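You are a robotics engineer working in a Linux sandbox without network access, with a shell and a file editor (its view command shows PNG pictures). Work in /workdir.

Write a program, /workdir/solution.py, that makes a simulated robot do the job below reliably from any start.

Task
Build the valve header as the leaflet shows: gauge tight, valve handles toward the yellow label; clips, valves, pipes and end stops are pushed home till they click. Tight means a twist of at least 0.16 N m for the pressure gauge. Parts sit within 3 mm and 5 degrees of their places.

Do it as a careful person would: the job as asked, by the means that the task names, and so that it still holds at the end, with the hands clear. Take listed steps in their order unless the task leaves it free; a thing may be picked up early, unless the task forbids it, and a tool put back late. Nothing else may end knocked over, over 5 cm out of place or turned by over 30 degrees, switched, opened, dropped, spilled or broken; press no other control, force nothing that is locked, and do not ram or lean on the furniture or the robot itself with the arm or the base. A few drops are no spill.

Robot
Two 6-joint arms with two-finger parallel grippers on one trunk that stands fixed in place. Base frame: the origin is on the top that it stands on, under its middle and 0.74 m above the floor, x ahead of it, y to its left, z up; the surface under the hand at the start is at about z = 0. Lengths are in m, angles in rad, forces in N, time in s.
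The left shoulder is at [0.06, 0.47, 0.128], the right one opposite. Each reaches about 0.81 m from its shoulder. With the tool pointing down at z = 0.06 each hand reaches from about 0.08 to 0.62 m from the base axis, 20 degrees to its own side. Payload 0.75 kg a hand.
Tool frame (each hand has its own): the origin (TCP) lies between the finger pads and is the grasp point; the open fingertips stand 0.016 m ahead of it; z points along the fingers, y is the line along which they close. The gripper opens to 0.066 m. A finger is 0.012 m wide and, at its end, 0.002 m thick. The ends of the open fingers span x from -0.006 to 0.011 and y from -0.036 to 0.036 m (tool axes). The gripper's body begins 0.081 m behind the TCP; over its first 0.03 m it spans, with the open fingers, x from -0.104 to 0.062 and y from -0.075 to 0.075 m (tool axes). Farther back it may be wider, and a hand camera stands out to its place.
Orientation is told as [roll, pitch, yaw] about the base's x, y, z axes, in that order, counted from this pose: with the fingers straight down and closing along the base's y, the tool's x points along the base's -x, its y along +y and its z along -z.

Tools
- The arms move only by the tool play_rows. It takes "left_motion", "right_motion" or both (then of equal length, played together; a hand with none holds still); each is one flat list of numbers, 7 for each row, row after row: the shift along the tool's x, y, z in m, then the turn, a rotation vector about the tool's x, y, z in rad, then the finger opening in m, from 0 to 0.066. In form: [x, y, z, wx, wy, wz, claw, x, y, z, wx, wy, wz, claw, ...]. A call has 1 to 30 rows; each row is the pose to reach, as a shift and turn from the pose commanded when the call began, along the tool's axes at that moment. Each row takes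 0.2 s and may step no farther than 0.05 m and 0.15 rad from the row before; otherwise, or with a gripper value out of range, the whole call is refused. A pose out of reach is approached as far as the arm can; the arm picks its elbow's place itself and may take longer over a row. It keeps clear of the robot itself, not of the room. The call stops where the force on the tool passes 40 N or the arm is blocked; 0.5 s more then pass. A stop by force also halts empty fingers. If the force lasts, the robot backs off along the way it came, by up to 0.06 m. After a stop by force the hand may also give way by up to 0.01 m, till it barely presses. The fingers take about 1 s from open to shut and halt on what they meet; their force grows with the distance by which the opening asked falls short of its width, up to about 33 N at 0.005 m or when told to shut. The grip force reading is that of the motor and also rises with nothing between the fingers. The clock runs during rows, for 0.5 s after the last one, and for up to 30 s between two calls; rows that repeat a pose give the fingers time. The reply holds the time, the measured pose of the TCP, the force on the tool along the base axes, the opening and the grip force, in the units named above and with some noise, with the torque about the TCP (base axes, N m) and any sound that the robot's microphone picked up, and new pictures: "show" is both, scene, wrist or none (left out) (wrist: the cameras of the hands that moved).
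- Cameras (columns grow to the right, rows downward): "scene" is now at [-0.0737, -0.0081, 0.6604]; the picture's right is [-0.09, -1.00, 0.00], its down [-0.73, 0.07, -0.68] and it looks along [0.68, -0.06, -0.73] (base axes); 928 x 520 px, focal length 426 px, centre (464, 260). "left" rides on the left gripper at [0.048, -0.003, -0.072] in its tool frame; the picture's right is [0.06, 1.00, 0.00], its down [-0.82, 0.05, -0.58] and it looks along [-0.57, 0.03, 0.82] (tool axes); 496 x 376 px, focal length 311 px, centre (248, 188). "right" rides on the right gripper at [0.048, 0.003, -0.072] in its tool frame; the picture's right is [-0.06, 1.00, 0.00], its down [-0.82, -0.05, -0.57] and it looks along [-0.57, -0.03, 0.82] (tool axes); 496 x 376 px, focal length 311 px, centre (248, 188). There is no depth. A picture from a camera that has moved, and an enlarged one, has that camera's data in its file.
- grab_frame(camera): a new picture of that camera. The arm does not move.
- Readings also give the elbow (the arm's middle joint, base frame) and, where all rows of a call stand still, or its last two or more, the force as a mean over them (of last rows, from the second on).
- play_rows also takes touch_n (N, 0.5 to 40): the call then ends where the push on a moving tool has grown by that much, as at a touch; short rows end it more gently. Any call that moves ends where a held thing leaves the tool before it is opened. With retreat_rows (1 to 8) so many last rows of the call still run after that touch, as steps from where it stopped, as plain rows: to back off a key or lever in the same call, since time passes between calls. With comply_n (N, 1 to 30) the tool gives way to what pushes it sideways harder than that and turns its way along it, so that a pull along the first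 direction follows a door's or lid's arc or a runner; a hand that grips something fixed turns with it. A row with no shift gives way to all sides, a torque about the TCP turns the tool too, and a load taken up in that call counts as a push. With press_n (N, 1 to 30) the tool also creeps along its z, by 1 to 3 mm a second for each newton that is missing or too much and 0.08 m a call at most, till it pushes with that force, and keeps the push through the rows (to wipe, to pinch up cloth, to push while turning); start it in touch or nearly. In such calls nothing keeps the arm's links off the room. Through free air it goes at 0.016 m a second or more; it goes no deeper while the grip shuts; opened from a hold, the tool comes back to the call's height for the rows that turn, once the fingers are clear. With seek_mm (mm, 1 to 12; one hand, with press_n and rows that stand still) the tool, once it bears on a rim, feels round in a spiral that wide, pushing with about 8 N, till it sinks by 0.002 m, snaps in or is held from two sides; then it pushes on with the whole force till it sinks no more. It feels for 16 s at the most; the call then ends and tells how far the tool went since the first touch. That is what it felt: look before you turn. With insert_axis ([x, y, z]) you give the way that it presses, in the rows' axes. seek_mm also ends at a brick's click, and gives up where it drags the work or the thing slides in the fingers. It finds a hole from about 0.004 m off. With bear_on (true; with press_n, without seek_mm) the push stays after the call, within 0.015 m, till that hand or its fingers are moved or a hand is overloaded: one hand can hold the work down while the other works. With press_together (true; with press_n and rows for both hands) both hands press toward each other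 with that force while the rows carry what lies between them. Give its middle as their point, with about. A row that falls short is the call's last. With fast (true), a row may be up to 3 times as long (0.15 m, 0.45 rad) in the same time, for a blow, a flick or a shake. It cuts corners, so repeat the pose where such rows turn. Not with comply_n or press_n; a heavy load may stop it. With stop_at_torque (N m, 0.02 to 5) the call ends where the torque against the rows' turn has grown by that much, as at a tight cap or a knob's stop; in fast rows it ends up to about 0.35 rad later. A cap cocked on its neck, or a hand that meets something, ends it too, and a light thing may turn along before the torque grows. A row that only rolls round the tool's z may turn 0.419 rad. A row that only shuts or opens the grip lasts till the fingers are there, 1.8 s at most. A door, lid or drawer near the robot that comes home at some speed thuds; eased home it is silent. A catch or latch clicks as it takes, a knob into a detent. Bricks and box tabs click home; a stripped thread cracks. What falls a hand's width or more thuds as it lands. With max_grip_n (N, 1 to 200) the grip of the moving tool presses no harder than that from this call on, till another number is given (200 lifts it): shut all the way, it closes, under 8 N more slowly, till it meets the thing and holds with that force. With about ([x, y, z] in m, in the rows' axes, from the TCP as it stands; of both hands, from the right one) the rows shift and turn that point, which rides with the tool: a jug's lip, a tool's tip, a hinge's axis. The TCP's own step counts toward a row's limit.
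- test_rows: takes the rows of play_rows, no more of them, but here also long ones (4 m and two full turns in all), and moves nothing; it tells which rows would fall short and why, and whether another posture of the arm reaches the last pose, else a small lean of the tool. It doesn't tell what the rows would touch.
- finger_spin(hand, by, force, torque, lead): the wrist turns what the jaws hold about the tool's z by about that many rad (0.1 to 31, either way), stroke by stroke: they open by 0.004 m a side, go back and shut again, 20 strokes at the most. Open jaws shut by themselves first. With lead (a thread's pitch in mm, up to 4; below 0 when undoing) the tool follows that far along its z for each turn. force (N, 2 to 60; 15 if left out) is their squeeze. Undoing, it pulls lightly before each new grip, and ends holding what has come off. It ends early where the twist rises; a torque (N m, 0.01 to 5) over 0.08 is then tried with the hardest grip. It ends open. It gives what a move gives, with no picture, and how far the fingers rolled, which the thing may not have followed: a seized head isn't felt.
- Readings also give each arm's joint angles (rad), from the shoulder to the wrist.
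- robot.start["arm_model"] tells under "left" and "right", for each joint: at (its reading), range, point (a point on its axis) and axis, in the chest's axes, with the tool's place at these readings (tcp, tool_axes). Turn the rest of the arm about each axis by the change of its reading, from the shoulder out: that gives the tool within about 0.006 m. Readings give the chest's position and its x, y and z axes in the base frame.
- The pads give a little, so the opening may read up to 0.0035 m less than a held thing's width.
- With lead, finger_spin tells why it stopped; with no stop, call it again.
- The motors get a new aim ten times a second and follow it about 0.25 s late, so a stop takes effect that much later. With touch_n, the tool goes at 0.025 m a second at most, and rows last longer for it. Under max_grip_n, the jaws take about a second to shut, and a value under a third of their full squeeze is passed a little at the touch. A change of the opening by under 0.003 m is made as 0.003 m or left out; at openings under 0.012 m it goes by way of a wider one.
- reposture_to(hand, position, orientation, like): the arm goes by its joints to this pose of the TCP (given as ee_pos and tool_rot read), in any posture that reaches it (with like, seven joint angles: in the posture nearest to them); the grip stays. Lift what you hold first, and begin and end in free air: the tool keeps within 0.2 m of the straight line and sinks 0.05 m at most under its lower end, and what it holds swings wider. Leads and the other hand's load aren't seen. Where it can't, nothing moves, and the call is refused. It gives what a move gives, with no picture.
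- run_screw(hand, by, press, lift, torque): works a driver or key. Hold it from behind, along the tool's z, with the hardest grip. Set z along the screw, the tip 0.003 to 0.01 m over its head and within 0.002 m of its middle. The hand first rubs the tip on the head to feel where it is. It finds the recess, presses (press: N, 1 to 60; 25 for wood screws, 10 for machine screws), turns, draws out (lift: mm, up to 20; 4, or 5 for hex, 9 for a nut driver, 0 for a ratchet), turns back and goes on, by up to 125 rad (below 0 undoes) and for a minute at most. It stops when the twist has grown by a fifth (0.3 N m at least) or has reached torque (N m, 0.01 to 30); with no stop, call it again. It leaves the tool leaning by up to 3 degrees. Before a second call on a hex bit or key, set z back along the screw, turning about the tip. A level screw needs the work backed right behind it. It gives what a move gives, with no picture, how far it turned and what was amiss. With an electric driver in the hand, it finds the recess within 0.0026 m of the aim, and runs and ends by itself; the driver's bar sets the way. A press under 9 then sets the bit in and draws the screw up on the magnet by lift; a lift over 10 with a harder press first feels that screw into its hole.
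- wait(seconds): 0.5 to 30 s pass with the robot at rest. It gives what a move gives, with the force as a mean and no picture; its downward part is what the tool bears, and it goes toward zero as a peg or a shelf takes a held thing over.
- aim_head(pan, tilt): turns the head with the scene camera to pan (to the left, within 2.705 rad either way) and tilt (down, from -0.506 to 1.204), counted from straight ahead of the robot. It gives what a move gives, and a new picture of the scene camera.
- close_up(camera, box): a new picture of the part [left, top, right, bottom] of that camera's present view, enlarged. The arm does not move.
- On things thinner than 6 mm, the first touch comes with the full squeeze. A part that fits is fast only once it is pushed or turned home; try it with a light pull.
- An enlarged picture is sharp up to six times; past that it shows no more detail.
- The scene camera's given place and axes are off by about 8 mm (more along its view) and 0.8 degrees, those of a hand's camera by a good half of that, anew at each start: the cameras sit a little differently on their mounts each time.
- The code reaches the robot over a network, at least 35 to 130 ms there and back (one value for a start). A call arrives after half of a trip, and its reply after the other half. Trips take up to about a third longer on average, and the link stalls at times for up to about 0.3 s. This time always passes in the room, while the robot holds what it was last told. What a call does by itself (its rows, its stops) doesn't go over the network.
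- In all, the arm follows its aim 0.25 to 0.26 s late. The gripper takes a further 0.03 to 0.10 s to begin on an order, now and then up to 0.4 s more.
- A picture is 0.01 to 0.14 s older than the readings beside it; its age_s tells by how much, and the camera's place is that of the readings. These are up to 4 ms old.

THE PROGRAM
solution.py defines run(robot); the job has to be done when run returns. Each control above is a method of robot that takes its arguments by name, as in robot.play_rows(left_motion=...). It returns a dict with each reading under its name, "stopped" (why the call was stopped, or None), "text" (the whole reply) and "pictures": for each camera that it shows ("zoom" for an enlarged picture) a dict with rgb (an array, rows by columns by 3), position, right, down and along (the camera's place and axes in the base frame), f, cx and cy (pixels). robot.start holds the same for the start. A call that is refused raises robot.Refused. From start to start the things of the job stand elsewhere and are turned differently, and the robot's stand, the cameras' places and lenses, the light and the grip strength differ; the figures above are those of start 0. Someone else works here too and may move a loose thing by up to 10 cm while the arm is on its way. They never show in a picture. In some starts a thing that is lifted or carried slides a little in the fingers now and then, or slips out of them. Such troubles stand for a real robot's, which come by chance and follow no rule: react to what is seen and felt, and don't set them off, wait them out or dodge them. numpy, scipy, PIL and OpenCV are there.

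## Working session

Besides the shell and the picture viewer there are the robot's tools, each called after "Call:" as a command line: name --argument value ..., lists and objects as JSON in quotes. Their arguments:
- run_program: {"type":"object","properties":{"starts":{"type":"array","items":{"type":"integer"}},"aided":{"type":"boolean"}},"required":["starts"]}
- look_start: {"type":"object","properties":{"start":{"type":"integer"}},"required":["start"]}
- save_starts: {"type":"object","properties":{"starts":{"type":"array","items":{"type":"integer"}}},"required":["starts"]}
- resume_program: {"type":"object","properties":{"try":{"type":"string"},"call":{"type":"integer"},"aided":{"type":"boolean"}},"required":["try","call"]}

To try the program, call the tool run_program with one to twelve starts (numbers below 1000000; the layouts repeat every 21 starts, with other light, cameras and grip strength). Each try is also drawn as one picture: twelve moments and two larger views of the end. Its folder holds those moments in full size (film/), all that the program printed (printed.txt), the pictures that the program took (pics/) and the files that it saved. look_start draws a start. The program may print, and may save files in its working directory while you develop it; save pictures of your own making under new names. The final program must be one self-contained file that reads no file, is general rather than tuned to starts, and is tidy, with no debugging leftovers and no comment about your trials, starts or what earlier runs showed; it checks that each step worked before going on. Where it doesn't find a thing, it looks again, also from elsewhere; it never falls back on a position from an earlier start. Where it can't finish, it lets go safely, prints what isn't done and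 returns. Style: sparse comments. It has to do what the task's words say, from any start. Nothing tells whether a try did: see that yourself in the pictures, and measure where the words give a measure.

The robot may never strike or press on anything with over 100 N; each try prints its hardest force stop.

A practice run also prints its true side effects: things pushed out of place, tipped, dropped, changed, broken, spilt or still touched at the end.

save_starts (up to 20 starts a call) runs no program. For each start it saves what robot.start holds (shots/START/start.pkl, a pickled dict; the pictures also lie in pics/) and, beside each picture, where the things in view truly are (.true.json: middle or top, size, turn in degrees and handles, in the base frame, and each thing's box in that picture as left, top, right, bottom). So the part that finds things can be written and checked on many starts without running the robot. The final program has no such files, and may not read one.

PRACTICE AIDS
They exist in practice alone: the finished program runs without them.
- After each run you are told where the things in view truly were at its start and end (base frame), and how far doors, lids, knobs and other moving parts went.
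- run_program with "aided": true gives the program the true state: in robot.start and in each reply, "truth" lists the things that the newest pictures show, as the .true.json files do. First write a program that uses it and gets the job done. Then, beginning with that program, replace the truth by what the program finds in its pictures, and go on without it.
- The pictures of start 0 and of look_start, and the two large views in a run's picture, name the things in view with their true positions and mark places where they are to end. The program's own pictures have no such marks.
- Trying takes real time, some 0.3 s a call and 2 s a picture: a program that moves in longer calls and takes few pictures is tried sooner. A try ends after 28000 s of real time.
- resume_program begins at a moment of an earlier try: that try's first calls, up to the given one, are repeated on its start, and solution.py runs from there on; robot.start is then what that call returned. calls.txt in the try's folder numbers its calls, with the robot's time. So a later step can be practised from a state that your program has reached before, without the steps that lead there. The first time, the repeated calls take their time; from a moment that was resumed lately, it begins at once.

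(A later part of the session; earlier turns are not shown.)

```bash
cd /workdir && ls && wc -l src/*.py && cat src/i_job.py
```

```text
__pycache__
dev
mk.sh
pics
runs
shots
solution.py
src
start0
view
   231 src/a_geom.py
   142 src/b_parts.py
   265 src/c_vision.py
   121 src/d_arm.py
   203 src/e_bench.py
   267 src/f_hand.py
   347 src/g_plan.py
   224 src/h_eyes.py
   425 src/i_job.py
  2225 total


# ---------------------------------------------------------------- the job

ORDER = ['header', 'first clip', 'second clip', 'gauge', 'blue valve', 'white valve', 'red valve',
         'red pipe', 'white pipe', 'blue pipe', 'red stop', 'white stop', 'blue stop']
SEAT = {'header': 43.5, 'clip': 44.5, 'gauge': 18.5, 'valve': 16.5, 'pipe': 43.5, 'stop': 69.5}
SUNK = {'header': 4.5, 'clip': 4.8, 'gauge': 3.3, 'valve': 11., 'pipe': 11., 'stop': 11.}
HOVER, TAPS = 6., 9


class Job:
    def __init__(self, robot):
        self.robot, self.bench = robot, Bench()
        self.hands = [Hand(robot, side) for side in (LEFT, RIGHT)]
        self.hands[0].other, self.hands[1].other = self.hands[::-1]
        self.eyes = Eyes(robot, self.bench, self.hands)
        self.current = None

    def travel(self, hand, T, opening=None):
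        q, room = hand.solve(T)
        if room < -.05:
            raise Trouble('out of reach')
        obstacles = self.bench.shape(hand.held) + hand.other.shape()
        hand.follow(route(hand, q, obstacles, hand.width if opening is None else opening), opening)

    def park(self, hand):
        if not hand.parked():
            self.travel(hand, park_pose(hand.side))

    def prepare(self):
        for hand in self.hands:
            hand.rest_at(inverse(hand.side, park_pose(hand.side))[0])
        self.eyes.find_bench()
        middle = self.bench.mount[:3, 3]
        for hand in self.hands:
            shots, s = [], hand.side
            for at, lean, yaw, opening in (((-60, -120, 200), (0, 0), 0, OPEN), ((-10, -40, 170), (.1, .5), .9, 44),
                                           ((0, -130, 150), (.4, .4), -.3, 28)):
                R = frame([lean[0], lean[1] * s, -1], -heading(yaw * s))
                self.travel(hand, pose(middle + np.array(at) * [1, s, 1], R), opening)
                shots.append((self.robot.grab_frame(camera=hand.name)['pictures'][hand.name], hand.q, hand.width))
            self.eyes.calibrate(hand, shots)
            self.park(hand)

    def goals(self, part):
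        bench = self.bench
        if part.kind == 'header':
            return [bench.mount @ pose(SEAT['header'] * Z)]
        if part.kind == 'clip':
            places = [bench.mount @ pose([0, y, SEAT['clip']]) for y in (-SADDLE_Y, SADDLE_Y)]
            return [T for T in places if not any(p.kind == 'clip' and p.home and norm((p.T - T)[:3, 3]) < 20 for p in bench.parts)]
        header = bench['header'].T
        if part.kind == 'gauge':
            return [header @ pose([0, STUD_Y, SEAT['gauge']])]
        kinds = ['valve', 'pipe', 'stop']
        return [header @ pose([0, SPIGOT_Y[part.colour], sum(SEAT[k] for k in kinds[:kinds.index(part.kind) + 1])])]

    def planner(self, part):
        """The plan for the part that is being fitted; any other is only set aside."""
        if part is self.current:
            goals = self.goals(part)
        else:
            foot = np.r_[part.centre()[:2], apply(part.T, part.skin)[:, 2].min()]
            goals = [shifted(part.T, spot - foot) for spot in free_spots(self.bench, part) if norm(spot - foot) > 70]
        return Planner(self.bench, self.hands, part, goals, [goals[0] @ FLIP] * (part.kind == 'header'))

    def in_the_way(self, part):
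        """The loose neighbour without which the part could be taken."""
        loose = [p for p in self.bench.parts if p is not part and not p.home and p.T is not None]
        for other in sorted(loose, key=lambda p: norm(p.centre() - part.centre()) - p.radius)[:3]:
            T, other.T = other.T, None
            try:
                self.planner(part).pick()
                return other
            except Blocked:
                pass
            finally:
                other.T = T
        raise Trouble(f'the {part.name} cannot be taken as it lies')

    def opening(self, hand, tool, width, part):
        """How wide the fingers can open round a part without touching its neighbours."""
        q = hand.solve(np.array([tool @ pose(-back * Z) for back in (0, 10, 25)]))[0]
        others = self.bench.shape(part)
        choices = np.minimum(width + np.linspace(SPARE, SNUG, 3), OPEN)
        return max(choices, key=lambda w: clearance(others, hand.points(q, w), RADII + WARY, 1).min() + w / 6)

    def pick(self, part):
        """Takes the part with the grip that the plan for it begins with."""
        planner = self.planner(part)
        hand, G, width, hand.firm = planner.pick()
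        self.park(hand.other)
        part.failed.append((hand.side, part.T @ G))
        self.grasp(hand, part, G, width)
        if part.weight > HEAVY:
            hand.slide(shifted(hand.pose(), planner.drag(hand, hand.pose(), hand.width)), 6)
            part.T = hand.pose() @ inv(hand.grip)
        self.raise_part(hand)
        self.check_hold(hand)
        part.failed, part.used = [], part.used + [(hand.side, G)]
        return hand

    def grasp(self, hand, part, G, width):
        eyes = self.eyes
        self.travel(hand, part.T @ G @ pose(-BACK * Z), self.opening(hand, part.T @ G, width, part))
        for back in (BACK, 22):
            if back < BACK:
                hand.slide(part.T @ G @ pose(-back * Z), 15)
            eyes.locate(hand, without=part)
            view = hand.view(part.centre(), part.radius + 12)
            T = eyes.spot(view, part, eyes.carried(hand), part.T, .75 if back == BACK else .35)
            if T is None:
                part.missed.append(part.centre())
                part.forget()
                raise Trouble(f'the {part.name} is not to be seen')
            before, part.T = part.T, eyes.ends(view, part, T, eyes.carried(hand))
            if unlike(part, before, part.T) > 1:
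                raise Trouble(f'the {part.name} does not lie as thought')
        if hand.reach(part.T @ G, 8, 2) > 5:
            raise Trouble(f'the fingers do not get round the {part.name}')
        hand.jaws(0)
        skew = part.kind == 'clip' and abs(G[1, 1]) > .7
        if not (20 if skew else width) - 3.5 < hand.width + 1.2 < width + 3.5:
            raise Trouble(f'the grip on the {part.name} missed')
        hand.held, hand.grip, hand.span = part, inv(part.T) @ hand.pose(), hand.width
        hand.grip = hand.grip @ pose((inv(hand.grip) @ G)[1, 3] * Y)
        if skew and hand.width < 23:
            hand.grip = turn(swing(hand.grip[:3, 1], G[1, 1] * Y), apply(hand.grip, PAD)) @ hand.grip

    def check_hold(self, hand):
        if hand.width < hand.span - 8:
            hand.lose()
        if hand.held is None:
            raise Trouble('it slipped out of the fingers')
        self.eyes.check_grip(hand)

    def raise_part(self, hand):
        """Lifts the gripped part; if it stays down, lets go of it and trusts the arm with less."""
        part, T = hand.held, hand.pose()
        hand.load = part.weight
        if not hand.lift(lift_of(part)) and hand.held is not None:
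            if part.weight > HEAVY:
                hand.loaded_reach = max(600., min(hand.loaded_reach, stretch(hand.side, T[:3, 3])) - 20)
            hand.trim[:] = 0
            hand.slide(T, 4)
            self.release(hand)
            raise Trouble('it does not come up')

    def release(self, hand, T=None):
        part = hand.held
        part.T = hand.pose() @ inv(hand.grip) if T is None else T
        hand.held, hand.load = None, 0.
        hand.jaws(self.opening(hand, hand.pose(), hand.width + 1.5, part))
        self.withdraw(hand)

    def withdraw(self, hand):
        """Draws the open fingers back from what lies between them."""
        T = hand.pose()
        back, inward = -T[:3, 2], unit((shoulder(hand.side) - T[:3, 3]) * [1, 1, 0])
        for v in (BACK * back, 35 * back, 30 * back + 15 * inward, 30 * Z, 20 * back):
            if hand.can_slide(shifted(T, v)):
                hand.slide(shifted(T, v), 10)
                break
        if hand.astray:
            hand.rest_at(hand.q)

    def bring_over(self, hand, T):
        self.travel(hand, T @ hand.grip)
        self.check_hold(hand)
        self.eyes.locate(hand)

    def put_down(self, hand, T):
        if hand.held.foot(T) > RAISED:
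            self.enter(hand, T)
            return self.release(hand, T)
        self.bring_over(hand, shifted(T, lift_of(hand.held) * Z))
        hand.slide(shifted(T, 6 * Z) @ hand.grip, 10)
        hand.slide(shifted(T, -3 * Z) @ hand.grip, 1.5, learn=False)
        hand.bear(0)
        self.release(hand)

    def align(self, hand, goal, height):
        """Brings the held part to a height over its goal; returns the tool's pose for the goal."""
        part = hand.held
        want = shifted(goal, height * Z)
        tool = want @ hand.grip
        for _ in range(3):
            hand.slide(tool, 6)
            T, _ = self.eyes.held_pose(hand, want[:3, 3], 150 if part.kind == 'header' else 35)
            if part.round:
                want = pose(want[:3, 3], frame(want[:3, 2], T[:3, 0]))
            v, w = gap(T, want)
            tool = want @ inv(T) @ hand.pose()
            if norm(v[:2]) < 1.3 and abs(v[2]) < 3 and norm(w) < 1.5 * DEG:
                break
        return shifted(tool, -height * Z)

    def feel(self, hand, tool):
        """Taps the held part on the rim of its seat, each time where the seat most likely is, till it sinks in."""
        kind = hand.held.kind
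        depth, slack = DEPTH[kind], {'header': (1.2, 9, 1), 'clip': (1.4, .7, 1)}.get(kind, (1, 1, 1))
        spots = np.mgrid[-4:4.1:.4, -4:4.1:.4, :1].reshape(3, -1).T
        fits = lambda at, within: np.exp(-np.sum(((spots - at[..., None, :] * [1, 1, 0]) / within) ** 2, -1))
        odds, drift, top = fits(np.zeros(3), 2.2), np.zeros(3), depth + 4
        for _ in range(TAPS):
            aim = spots[(fits(spots, slack) @ odds).argmax()]
            hand.tap(shifted(tool, aim - drift + (depth - 7) * Z), tool[2, 3] + top)
            at = ((hand.pose() - tool) @ inv(hand.grip))[:3, 3]
            if at[2] < depth - 3:
                return True
            odds *= 1 - .9 * fits(at, slack)
            if kind == 'clip':
                between_ribs = fits(at, (1.6, 99, 1))
                odds *= .2 + (between_ribs if at[2] < depth + 1.5 else 1 - between_ribs)
            drift += np.clip((at - aim) * [.4, .4, 0], -.5, .5)
            top = (hand.pose() - tool)[2, 3] + 3.5

    def enter(self, hand, goal):
        """Lowers the held part into its seat; returns the tool's pose there."""
        part = hand.held
        self.bring_over(hand, shifted(goal, lift_of(part) * Z))
        for _ in range(3):
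            tool = self.align(hand, goal, DEPTH[part.kind] + HOVER)
            height = lambda: (hand.pose() - tool)[2, 3]
            if self.feel(hand, tool):
                hand.slide(shifted(hand.pose(), -(height() + 1) * Z), 2.5, learn=False)
                if height() < SUNK[part.kind]:
                    return tool
            hand.slide(shifted(hand.pose(), (lift_of(part) - height()) * Z), 4)
            self.check_hold(hand)
        raise Trouble('it does not go in')

    def push(self, hand, lowest):
        """Pushes down ever harder till something snaps, or till the tool has sunk too far."""
        force = 7.
        for reading in (23, 30, 34, 37, 42, None):
            if 'snap' in hand.heard or hand.pose()[2, 3] < lowest or hand.bear(force) or reading is None:
                break
            force += np.clip((reading - hand.force[2]) / 1.45, 1.5, 10)
        hand.bear(0)
        return 'snap' in hand.heard

    def press(self, part):
        """Presses a part home with the tips of the shut fingers."""
        top = apply(part.T, part.skin)[:, 2].max()
        tip = np.r_[part.T[:2, 3], top]
        turns = [rot(lean * DEG * heading(a)) @ rot(yaw * Z) @ DOWN for lean in (0, 10, 20)
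                 for a in np.arange(0, 2 * PI, PI / 4 if lean else 7) for yaw in np.arange(0, 2 * PI, PI / 6)]
        tools = np.array([pose(tip - R @ TIP, R) for R in turns])
        planner = self.planner(part)
        cost = np.array([planner.rate(h, tools, np.full(len(tools), -SNUG), True, look=True) for h in self.hands]) + 8 * (1 + tools[:, 2, 2])
        if not np.isfinite(cost.min()):
            return False
        h, i = np.unravel_index(cost.argmin(), cost.shape)
        hand, tool = self.hands[h], tools[i]
        hand.heard = ''
        self.park(hand.other)
        self.travel(hand, shifted(tool, 22 * Z), 0)
        self.eyes.locate(hand)
        hand.reach(shifted(tool, 5 * Z), 5)
        hand.slide(shifted(tool, -5 * Z), 1.5, learn=False)
        part.home = self.push(hand, tool[2, 3] - 16)
        self.withdraw(hand)
        return part.home

    def screw(self, part):
        """Turns the gauge tight in half turns, holding it from above by its faces or by its rim."""
        planner, pinches, options = self.planner(part), ((22.5, 42, 1), (50, 45, 0)), []
        for hand, lean, side, (width, z, along) in itertools.product(self.hands, (0, 3, 6, 9), (-1, 1), pinches):
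            pinch = apply(part.T, [.8, 0, z])
            outward = unit((pinch - shoulder(hand.side)) * [1, 1, 0])
            R = frame(np.tan(lean * DEG) * outward - Z, side * part.T[:3, along])
            tool = pose(pinch - R[:, 2] * PAD[2], R)
            q, room = hand.solve(np.array([tool @ turn(a * Z) for a in np.linspace(0, PI, 9)]))
            if room.min() > .1 and np.abs(np.diff(q, axis=0)).max() < 1:
                cost = planner.rate(hand, tool[None], np.array([OPEN]), True, look=True)[0]
                options.append((cost + lean / 2 + width / 10, hand, tool, width))
        cost, hand, tool, width = min(options, key=lambda o: o[0], default=(np.inf,) * 4)
        if not np.isfinite(cost):
            raise Trouble('no grip to turn it with')
        self.park(hand.other)
        self.grasp(hand, part, inv(part.T) @ tool, width)
        hand.held = None
        for stroke in range(10):
            hand.bear(2)
            start = hand.q[5]
            twist = hand.twist(PI)
            part.T = part.T @ turn(-abs(hand.q[5] - start) * Z) @ pose(-.75 * Z)
            hand.bear(0)
            hand.jaws(OPEN)
            if twist > TIGHT:
                break
            hand.send([hand.aim @ turn(-PI * Z)])
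            hand.jaws(0)
        part.home = twist > TIGHT
        self.withdraw(hand)
        return part.home

    def fit_part(self, hand, goal):
        part = hand.held
        hand.heard, hand.firm = '', False
        tool = self.enter(hand, goal)
        part.home = part.kind not in ('header', 'gauge') and self.push(hand, tool[2, 3] - 4)
        part.set_in = 0 if part.home else 4 if part.kind == 'gauge' else 2
        self.release(hand, goal)

    def fasten(self, part):
        """Works on a part that sits in its place but is not fast yet; in the end it is taken out again."""
        part.set_in -= 1
        for hand in self.hands:
            self.park(hand)
        if not self.eyes.seated(part):
            part.set_in = 0
            raise Trouble('it does not sit in its place')
        part.home = part.kind == 'header' or (self.screw if part.kind == 'gauge' else self.press)(part)
        if not part.home:
            if not part.set_in and part.kind == 'valve':
                part.T, part.lead = part.T @ UPEND['valve'], 0.
            raise Trouble('it is not fast')

    def advance(self, part):
        """Takes the part one step on: to its place, or to where it can be taken anew."""
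        hand = next((h for h in self.hands if h.held is not None), None)
        if hand is None:
            if part.T is None:
                self.search(part)
            if part.set_in and part.foot(part.T) > RAISED:
                return self.fasten(part)
            part.set_in = 0
            try:
                hand = self.pick(part)
            except Blocked:
                hand = self.pick(self.in_the_way(part))
        T, twin, final = self.planner(hand.held).put(hand, hand.firm)
        hand.grip = twin @ hand.grip
        (self.fit_part if final and hand.held is part else self.put_down)(hand, T)

    def overlook(self, p):
        """Brings a hand camera as straight over a point as it will go."""
        hand = self.hands[int(p[1] < 0)]
        self.park(hand.other)
        aside = np.c_[RNG.normal(size=(600, 2)) * 110, RNG.uniform(240, 330, 600)]
        tools = np.array([pose(p + v, frame(-v, RNG.normal(size=3))) for v in aside]) @ inv(hand.lens)
        q, room = hand.solve(tools)
        free = (room > .2) & (clearance(self.bench.shape(), hand.points(q, OPEN), RADII + WARY) > 20)
        cost = np.linalg.norm(aside[:, :2], axis=1) + 30 * np.abs(q - hand.q).max(1)
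        self.travel(hand, tools[np.where(free, cost, np.inf).argmin()], OPEN)
        return hand

    def search(self, part):
        """Looks for a part that the head does not see with the hand cameras."""
        places = [np.array([x, side * y, 20.]) for side in (1, -1) for y in (130, 390) for x in (580, 380)]
        for p in [part.centre(T) for T in part.hints] + places:
            hand = self.overlook(p)
            self.eyes.inspect(part, self.eyes.scan([self.eyes.locate(hand)], part, self.eyes.carried(hand)), hand)
            if part.T is not None:
                return
        part.missed = []
        raise Trouble(f'the {part.name} is not to be found')

    def clear(self):
        """Takes the empty hands out of the way and looks at the bench."""
        for hand in self.hands:
            if hand.held is None:
                self.park(hand)
        self.eyes.survey()

    def recover(self):
        for hand in self.hands:
            if hand.width < hand.span - 8:
                hand.lose()
            if hand.held is not None and not hand.load:
                self.release(hand)
            if hand.held is not None:
                try:
                    return hand.rise(25 if hand.pose()[2, 3] < 250 else 2)
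                except Trouble:
                    hand.held and self.release(hand)
            if hand.astray or clearance(self.bench.shape(), hand.points(hand.q[None], hand.width), RADII)[0] < 12:
                hand.jaws(hand.width + SPARE)
                self.withdraw(hand)
        self.clear()

    def install(self, part):
        self.current, faults = part, 0
        for _ in range(20):
            try:
                if faults:
                    faults = 0
                    self.recover()
                if not part.home:
                    self.advance(part)
                if part.home:
                    return self.clear()
            except (Trouble, self.robot.Refused, np.linalg.LinAlgError) as why:
                print(f'{part.name}: {why}')
                faults += 1
        raise Trouble(f'the {part.name} could not be fitted')

    def give_up(self):
        """Sets down whatever is held and takes the hands away."""
        self.current = None
        for hand in self.hands:
            try:
                if hand.held is not None:
                    T, twin, _ = self.planner(hand.held).put(hand, True)
                    hand.grip = twin @ hand.grip
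                    self.put_down(hand, T)
                self.park(hand)
            except (Trouble, self.robot.Refused) as why:
                print(f'{hand.name} hand: {why}')


def run(robot):
    job = Job(robot)
    try:
        job.prepare()
        for name in ORDER:
            job.install(job.bench[name])
    except (Trouble, robot.Refused) as why:
        print(why)
        job.give_up()
    missing = [name for name in ORDER if not job.bench[name].home]
    print('Not done: ' + ', '.join(missing) if missing else 'The valve header is built.')
```

```bash
cd /workdir && cat src/h_eyes.py
```

```text
# ---------------------------------------------------------------- looking

# how far a held part may have slid (mm) and turned (degrees), and by how much better it then has to fit
SWAYS = ((2, .1, 1), (2.5, 6, 1.08), (5, 14, 1.17), (8, 25, 1.25))


class Eyes:
    """Keeps the bench and the hands' true poses up to date from pictures."""

    def __init__(self, robot, bench, hands):
        self.robot, self.bench, self.hands = robot, bench, hands
        self.gain, self.fix = 1., np.eye(4)

    def arms(self):
        return join([hand.shape() for hand in self.hands])

    def scene(self, around, radius):
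        view = View(enlarge(self.robot, 'scene', self.wide.T, self.wide, around, radius, 6), self.gain)
        view.T = self.fix @ view.told
        return view

    def tiles(self, x=450., y=230.):
        return [self.scene(np.array([x, side * y, 20]), 165) for side in (1, -1)]

    def find_bench(self):
        """Finds the mount and what stands about, and by them how the scene camera sits."""
        bench, mount = self.bench, Part('mount', MOUNT, (0, 0, 16), (Z,))
        mount.stuffs = [WHITE]
        for pan, tilt in ((0, .85), (0, .8), (.08, .9), (-.08, .85)):
            picture = self.robot.aim_head(pan=pan, tilt=tilt)['pictures']['scene']
            self.wide, self.fix = View(picture), np.eye(4)
            self.gain = white_balance(self.scene(MIDDLE, 120).raw)
            self.wide, tiles = View(picture, self.gain), self.tiles()
            score, T = Search(self.wide, Bench(), mount).find()
            if T is not None:
                T = pose([T[0, 3], T[1, 3], BOARD_TOP], frame(Z, T[:3, 0] * np.sign(T[0, 0])))
                fit = Fit([self.wide], BOARD + MOUNT, T, leeway(8, 1.5))
                fit = Fit(tiles, BOARD + MOUNT, fit.T, leeway(3, .3))
                if fit.score > .25:
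                    break
        else:
            raise Trouble('the mount is not to be seen')
        bench.board = bench.mount = pose([*fit.T[:2, 3], BOARD_TOP], frame(Z, fit.T[:3, 0]))
        self.fix = bench.board @ inv(fit.T)
        for view in tiles + [self.wide]:
            view.T = self.fix @ view.told
        stands = [Fit([self.wide], LEAFLET, pose([x, y, 0]), leeway([12, 12, .5], [.1, .1, 3]), tries=200)
                  for x in (165, 195) for y in range(-120, 181, 25)]
        bench.clutter = [LEAFLET.at(max(stands, key=lambda f: f.score).T)]
        score, T = Search(self.wide, bench, Part('tray', TRAY, (0, 0, 13), (Z,))).find()
        if score > .25:
            bench.clutter.append(TRAY.at(T))
        for colour, x in HOLDER_X.items():
            bench[colour + ' pipe'].T = bench.board @ pose([x, 235, 0])
        self.survey(tiles)

    def spot(self, view, part, hidden, T, enough):
        """Looks for a part in a hand's view, first where it is thought to be; None if it is not there."""
        search = Search(view, self.bench, part, hidden, part.centre(T))
        found = [search.polish(A, 3) for A in search.variants(T)]
        edges, score, T = max(((search.explained(A), s, A) for s, A in found), key=lambda f: f[1] + f[0] / 20)
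        if score < enough:
            better, A = search.find()
            if A is not None and better > score + .12 * (unlike(part, A, T) > 1) and search.explained(A) > edges:
                score, T = better, A
        return T if score > .25 or edges > 9 else None

    def ends(self, view, part, T, hidden):
        """The pose T as the twin nearest to the known one; a valve's ends are told by its collars and handle."""
        twins = [np.eye(4), LOOKALIKE[part.kind]] if part.kind in LOOKALIKE else part.twins
        if part.T is None:
            part.lead = 0.
        else:
            T = max(T @ np.array(twins), key=lambda A: np.trace(A[:3, :3].T @ part.T[:3, :3]))
        if part.kind != 'valve':
            return T
        others = self.bench.shape(part).near(part.centre(T), 90) + hidden
        S = leeway([1, 1, .3], [1.5, 1.5, 2])
        fits = [Fit([view], part.shape, T @ A, S, others, part.middle, tries=150) for A in twins]
        lead = part.lead + fits[0].score - fits[1].score
        part.lead = abs(lead)
        return fits[lead < 0].T

    def note(self, part, T, eye):
        raised = part.foot(T) > RAISED or part.kind == 'pipe' and abs(T[2, 2]) > .9
        part.T = T if raised else self.bench.settled(part, T, part.centre(T) - eye)

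    def survey(self, tiles=None):
        """Looks for all loose parts with the scene camera."""
        tiles, hidden = tiles or self.tiles(), self.arms()
        loose = [p for p in self.bench.parts if not p.home and all(hand.held is not p for hand in self.hands)]
        for part in loose:
            if part.T is not None and part.foot(part.T) < RAISED:
                view = min(tiles, key=lambda v: norm(v.project(part.centre()) - v.size / 2))
                search = Search(view, self.bench, part, hidden)
                if search.visible(part.T) > .5 and search.polish(part.T)[0] < FOUND:
                    part.forget()
        for part in loose:
            if part.T is None:
                part.hints = [part.last] * (part.last is not None) + self.scan(tiles, part, hidden)
                self.inspect(part, part.hints)
        lost = [part for part in loose if part.T is None]
        corners = lost and self.tiles(290., 370.)
        for part in lost:
            hints = self.scan(corners, part, hidden)
            self.inspect(part, hints)
            part.hints += hints[:1]

    def scan(self, views, part, hidden):
        found = [f for view in views for f in Search(view, self.bench, part, hidden).candidates() if f[0] > .2]
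        return [T for _, T in sorted(found, key=lambda f: -f[0])[:3]]

    def inspect(self, part, poses, hand=None):
        """Close looks at where a part may be, from the head or from a hand."""
        look, hidden = (hand.view, self.carried(hand)) if hand else (self.scene, self.arms())
        found = [(FOUND, None, None)]
        for T in poses:
            view = look(part.centre(T), part.radius + 25)
            search = Search(view, self.bench, part, hidden, part.centre(T))
            score, T = surest([search.polish(T, 3), search.find()])
            if score > SURE or score > FOUND and all(norm(part.centre(T) - p) > 25 for p in part.missed):
                found.append((score, T, view))
            if score > SURE:
                break
        _, T, view = surest(found)
        if T is not None:
            self.note(part, self.ends(view, part, T, hidden), view.eye)

    def seated(self, part):
        """Whether the head sees a part sit straight where it was put; if not, it is taken as it lies, or as lost."""
        spot, arms = part.centre(), self.arms()
        view = self.scene(spot, part.radius + 30)
        around = self.bench.shape(part).near(spot, part.radius + 60)
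        sight = Fit([view], around, np.eye(4), leeway(1.5, .1), arms + part.shape.at(part.T), spot, tries=250)
        view.T = inv(sight.T) @ view.T
        S = leeway([.4, 1.5, 2], [1, .5, .1]) if part.kind == 'header' else leeway([1, 1, 3], [7, 7, 5])
        fit = Fit([view], part.shape, part.T, S, arms + around, part.middle, tries=500)
        if fit.score < .22:
            return part.forget()
        if fit.T[2, 2] < np.cos((1.5 if part.kind == 'header' else 10) * DEG) or fit.T[2, 3] > part.T[2, 3] + 7:
            part.T = fit.T
            return False
        if part.kind == 'header':
            part.T = shifted(part.T, np.clip(fit.T[1, 3] - part.T[1, 3], -2.5, 2.5) * Y)
        return True

    def carried(self, hand):
        shape = finger_shape(hand.width).at(hand.pose())
        return shape + (hand.held and hand.held.shape.at(hand.pose() @ inv(hand.grip)))

    def locate(self, hand, view=None, without=None):
        """Corrects the hand's pose by what its camera shows of the bench."""
        view = view or hand.view()
        T, S = hand.pose(), hand.leeway()
        view.T = T @ hand.lens
        world = self.bench.shape(hand.held, without).near(T[:3, 3], 450)
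        rough = np.abs(S[:3]).max() > 4
        fits = [Fit([view], world, np.eye(4), S, self.carried(hand), T[:3, 3], tries=1200 if rough else 400) for _ in range(1 + 2 * rough)]
        fit = max(fits, key=lambda f: f.score)
        if fit.score > .2 and fit.count > 40:
            hand.correct(inv(fit.T) @ T, 4 * fit.cov + np.diag([.3] * 3 + [.1 * DEG] * 3) ** 2)
            view.T = hand.pose() @ hand.lens
        return view

    def calibrate(self, hand, shots):
        """From pictures with joint angles and openings: how the camera sits on the hand, then the arm's errors."""
        hand.gain = white_balance(np.concatenate([picture['rgb'] for picture, _, _ in shots]))
        views = [View(picture, hand.gain) for picture, _, _ in shots]
        fingers = [finger_shape(width, False) for _, _, width in shots]
        for view in views:
            view.T = lens(hand.side)
        shifts = [Fit([view], shape, np.eye(4), leeway(5, .2)).T[:3, 3] for view, shape in zip(views, fingers)]
        T, S = pose(np.median(shifts, 0)), leeway(1.5, .3)
        for view, shape in zip(views, fingers):
            fit = Fit([view], shape, T, S, search=False)
            T, S = fit.T, np.linalg.cholesky(2 * fit.cov)
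        hand.lens, hand.wide = inv(T) @ lens(hand.side), views[0]
        now = hand.q, hand.width
        for view, (_, hand.q, hand.width) in zip(views, shots):
            self.locate(hand, view)
        hand.q, hand.width = now

    def refit_grip(self, hand, views, sways=SWAYS):
        """Finds how the held part sits in the fingers; that it has turned there is believed only where it shows well."""
        part, T = hand.held, hand.pose()
        others = hand.shape() + self.bench.shape(part).near(T[:3, 3], 120)
        fits = []
        for shift, spin, toll in sways:
            S = leeway([shift, .6, shift], [1.5, spin, 1.5], T)
            fit = Fit(views, part.shape, T @ inv(hand.grip), S, others, apply(hand.grip, PAD))
            fits.append(((fit.explained + 12) / toll ** (3 if part.kind == 'clip' and hand.width > 40 else 1), fit))
            if fit.score > .5:
                break
        _, fit = surest(fits)
        if fit.score > .15:
            hand.grip = inv(fit.T) @ T
        return fit

    def check_grip(self, hand):
        part = hand.held
        return self.refit_grip(hand, [hand.view(part.centre(hand.pose() @ inv(hand.grip)), part.radius + 8)]).score

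    def held_pose(self, hand, spot, reach):
        """The held part's pose against what lies within reach of a spot, seen from the hand and from the head."""
        part = hand.held
        target = self.bench.shape(part).near(spot, reach + 30)
        target = target.only(target.stuff != WOOD)
        near, far = hand.view(spot + 6 * Z, max(reach, 45)), self.scene(spot + 15 * Z, reach + 20)
        aim = Fit([near], target, np.eye(4), leeway(1.2, .3), self.carried(hand), spot, tries=250)
        off, cov = (aim.T, 2 * aim.cov) if aim.score > .2 else (np.eye(4), aim.S @ aim.S.T)
        arms = hand.other.shape() + hand.shape(inv(off) @ hand.pose())
        sight = Fit([far], target, np.eye(4), leeway(1.5, .1), arms + part.shape.at(hand.pose() @ inv(hand.grip)), spot, tries=250)
        far.T = off @ inv(sight.T) @ far.T
        self.refit_grip(hand, [near] + [far] * (sight.score > .2))
        grip = self.refit_grip(hand, [near], [(1, .1, 1)])
        T = hand.pose() @ inv(hand.grip)
        if sight.score > .2:
            cov = cov + moved_cov(grip.cov, spot - grip.about) * 2 + np.diag([.3] * 3 + [.3 * DEG] * 3) ** 2
            fit = Fit([far], part.shape, T, np.linalg.cholesky(cov), (arms + target).at(off), apply(inv(T), spot), tries=250)
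            if fit.score > .2:
                T = fit.T
        return inv(off) @ T, grip.score
```

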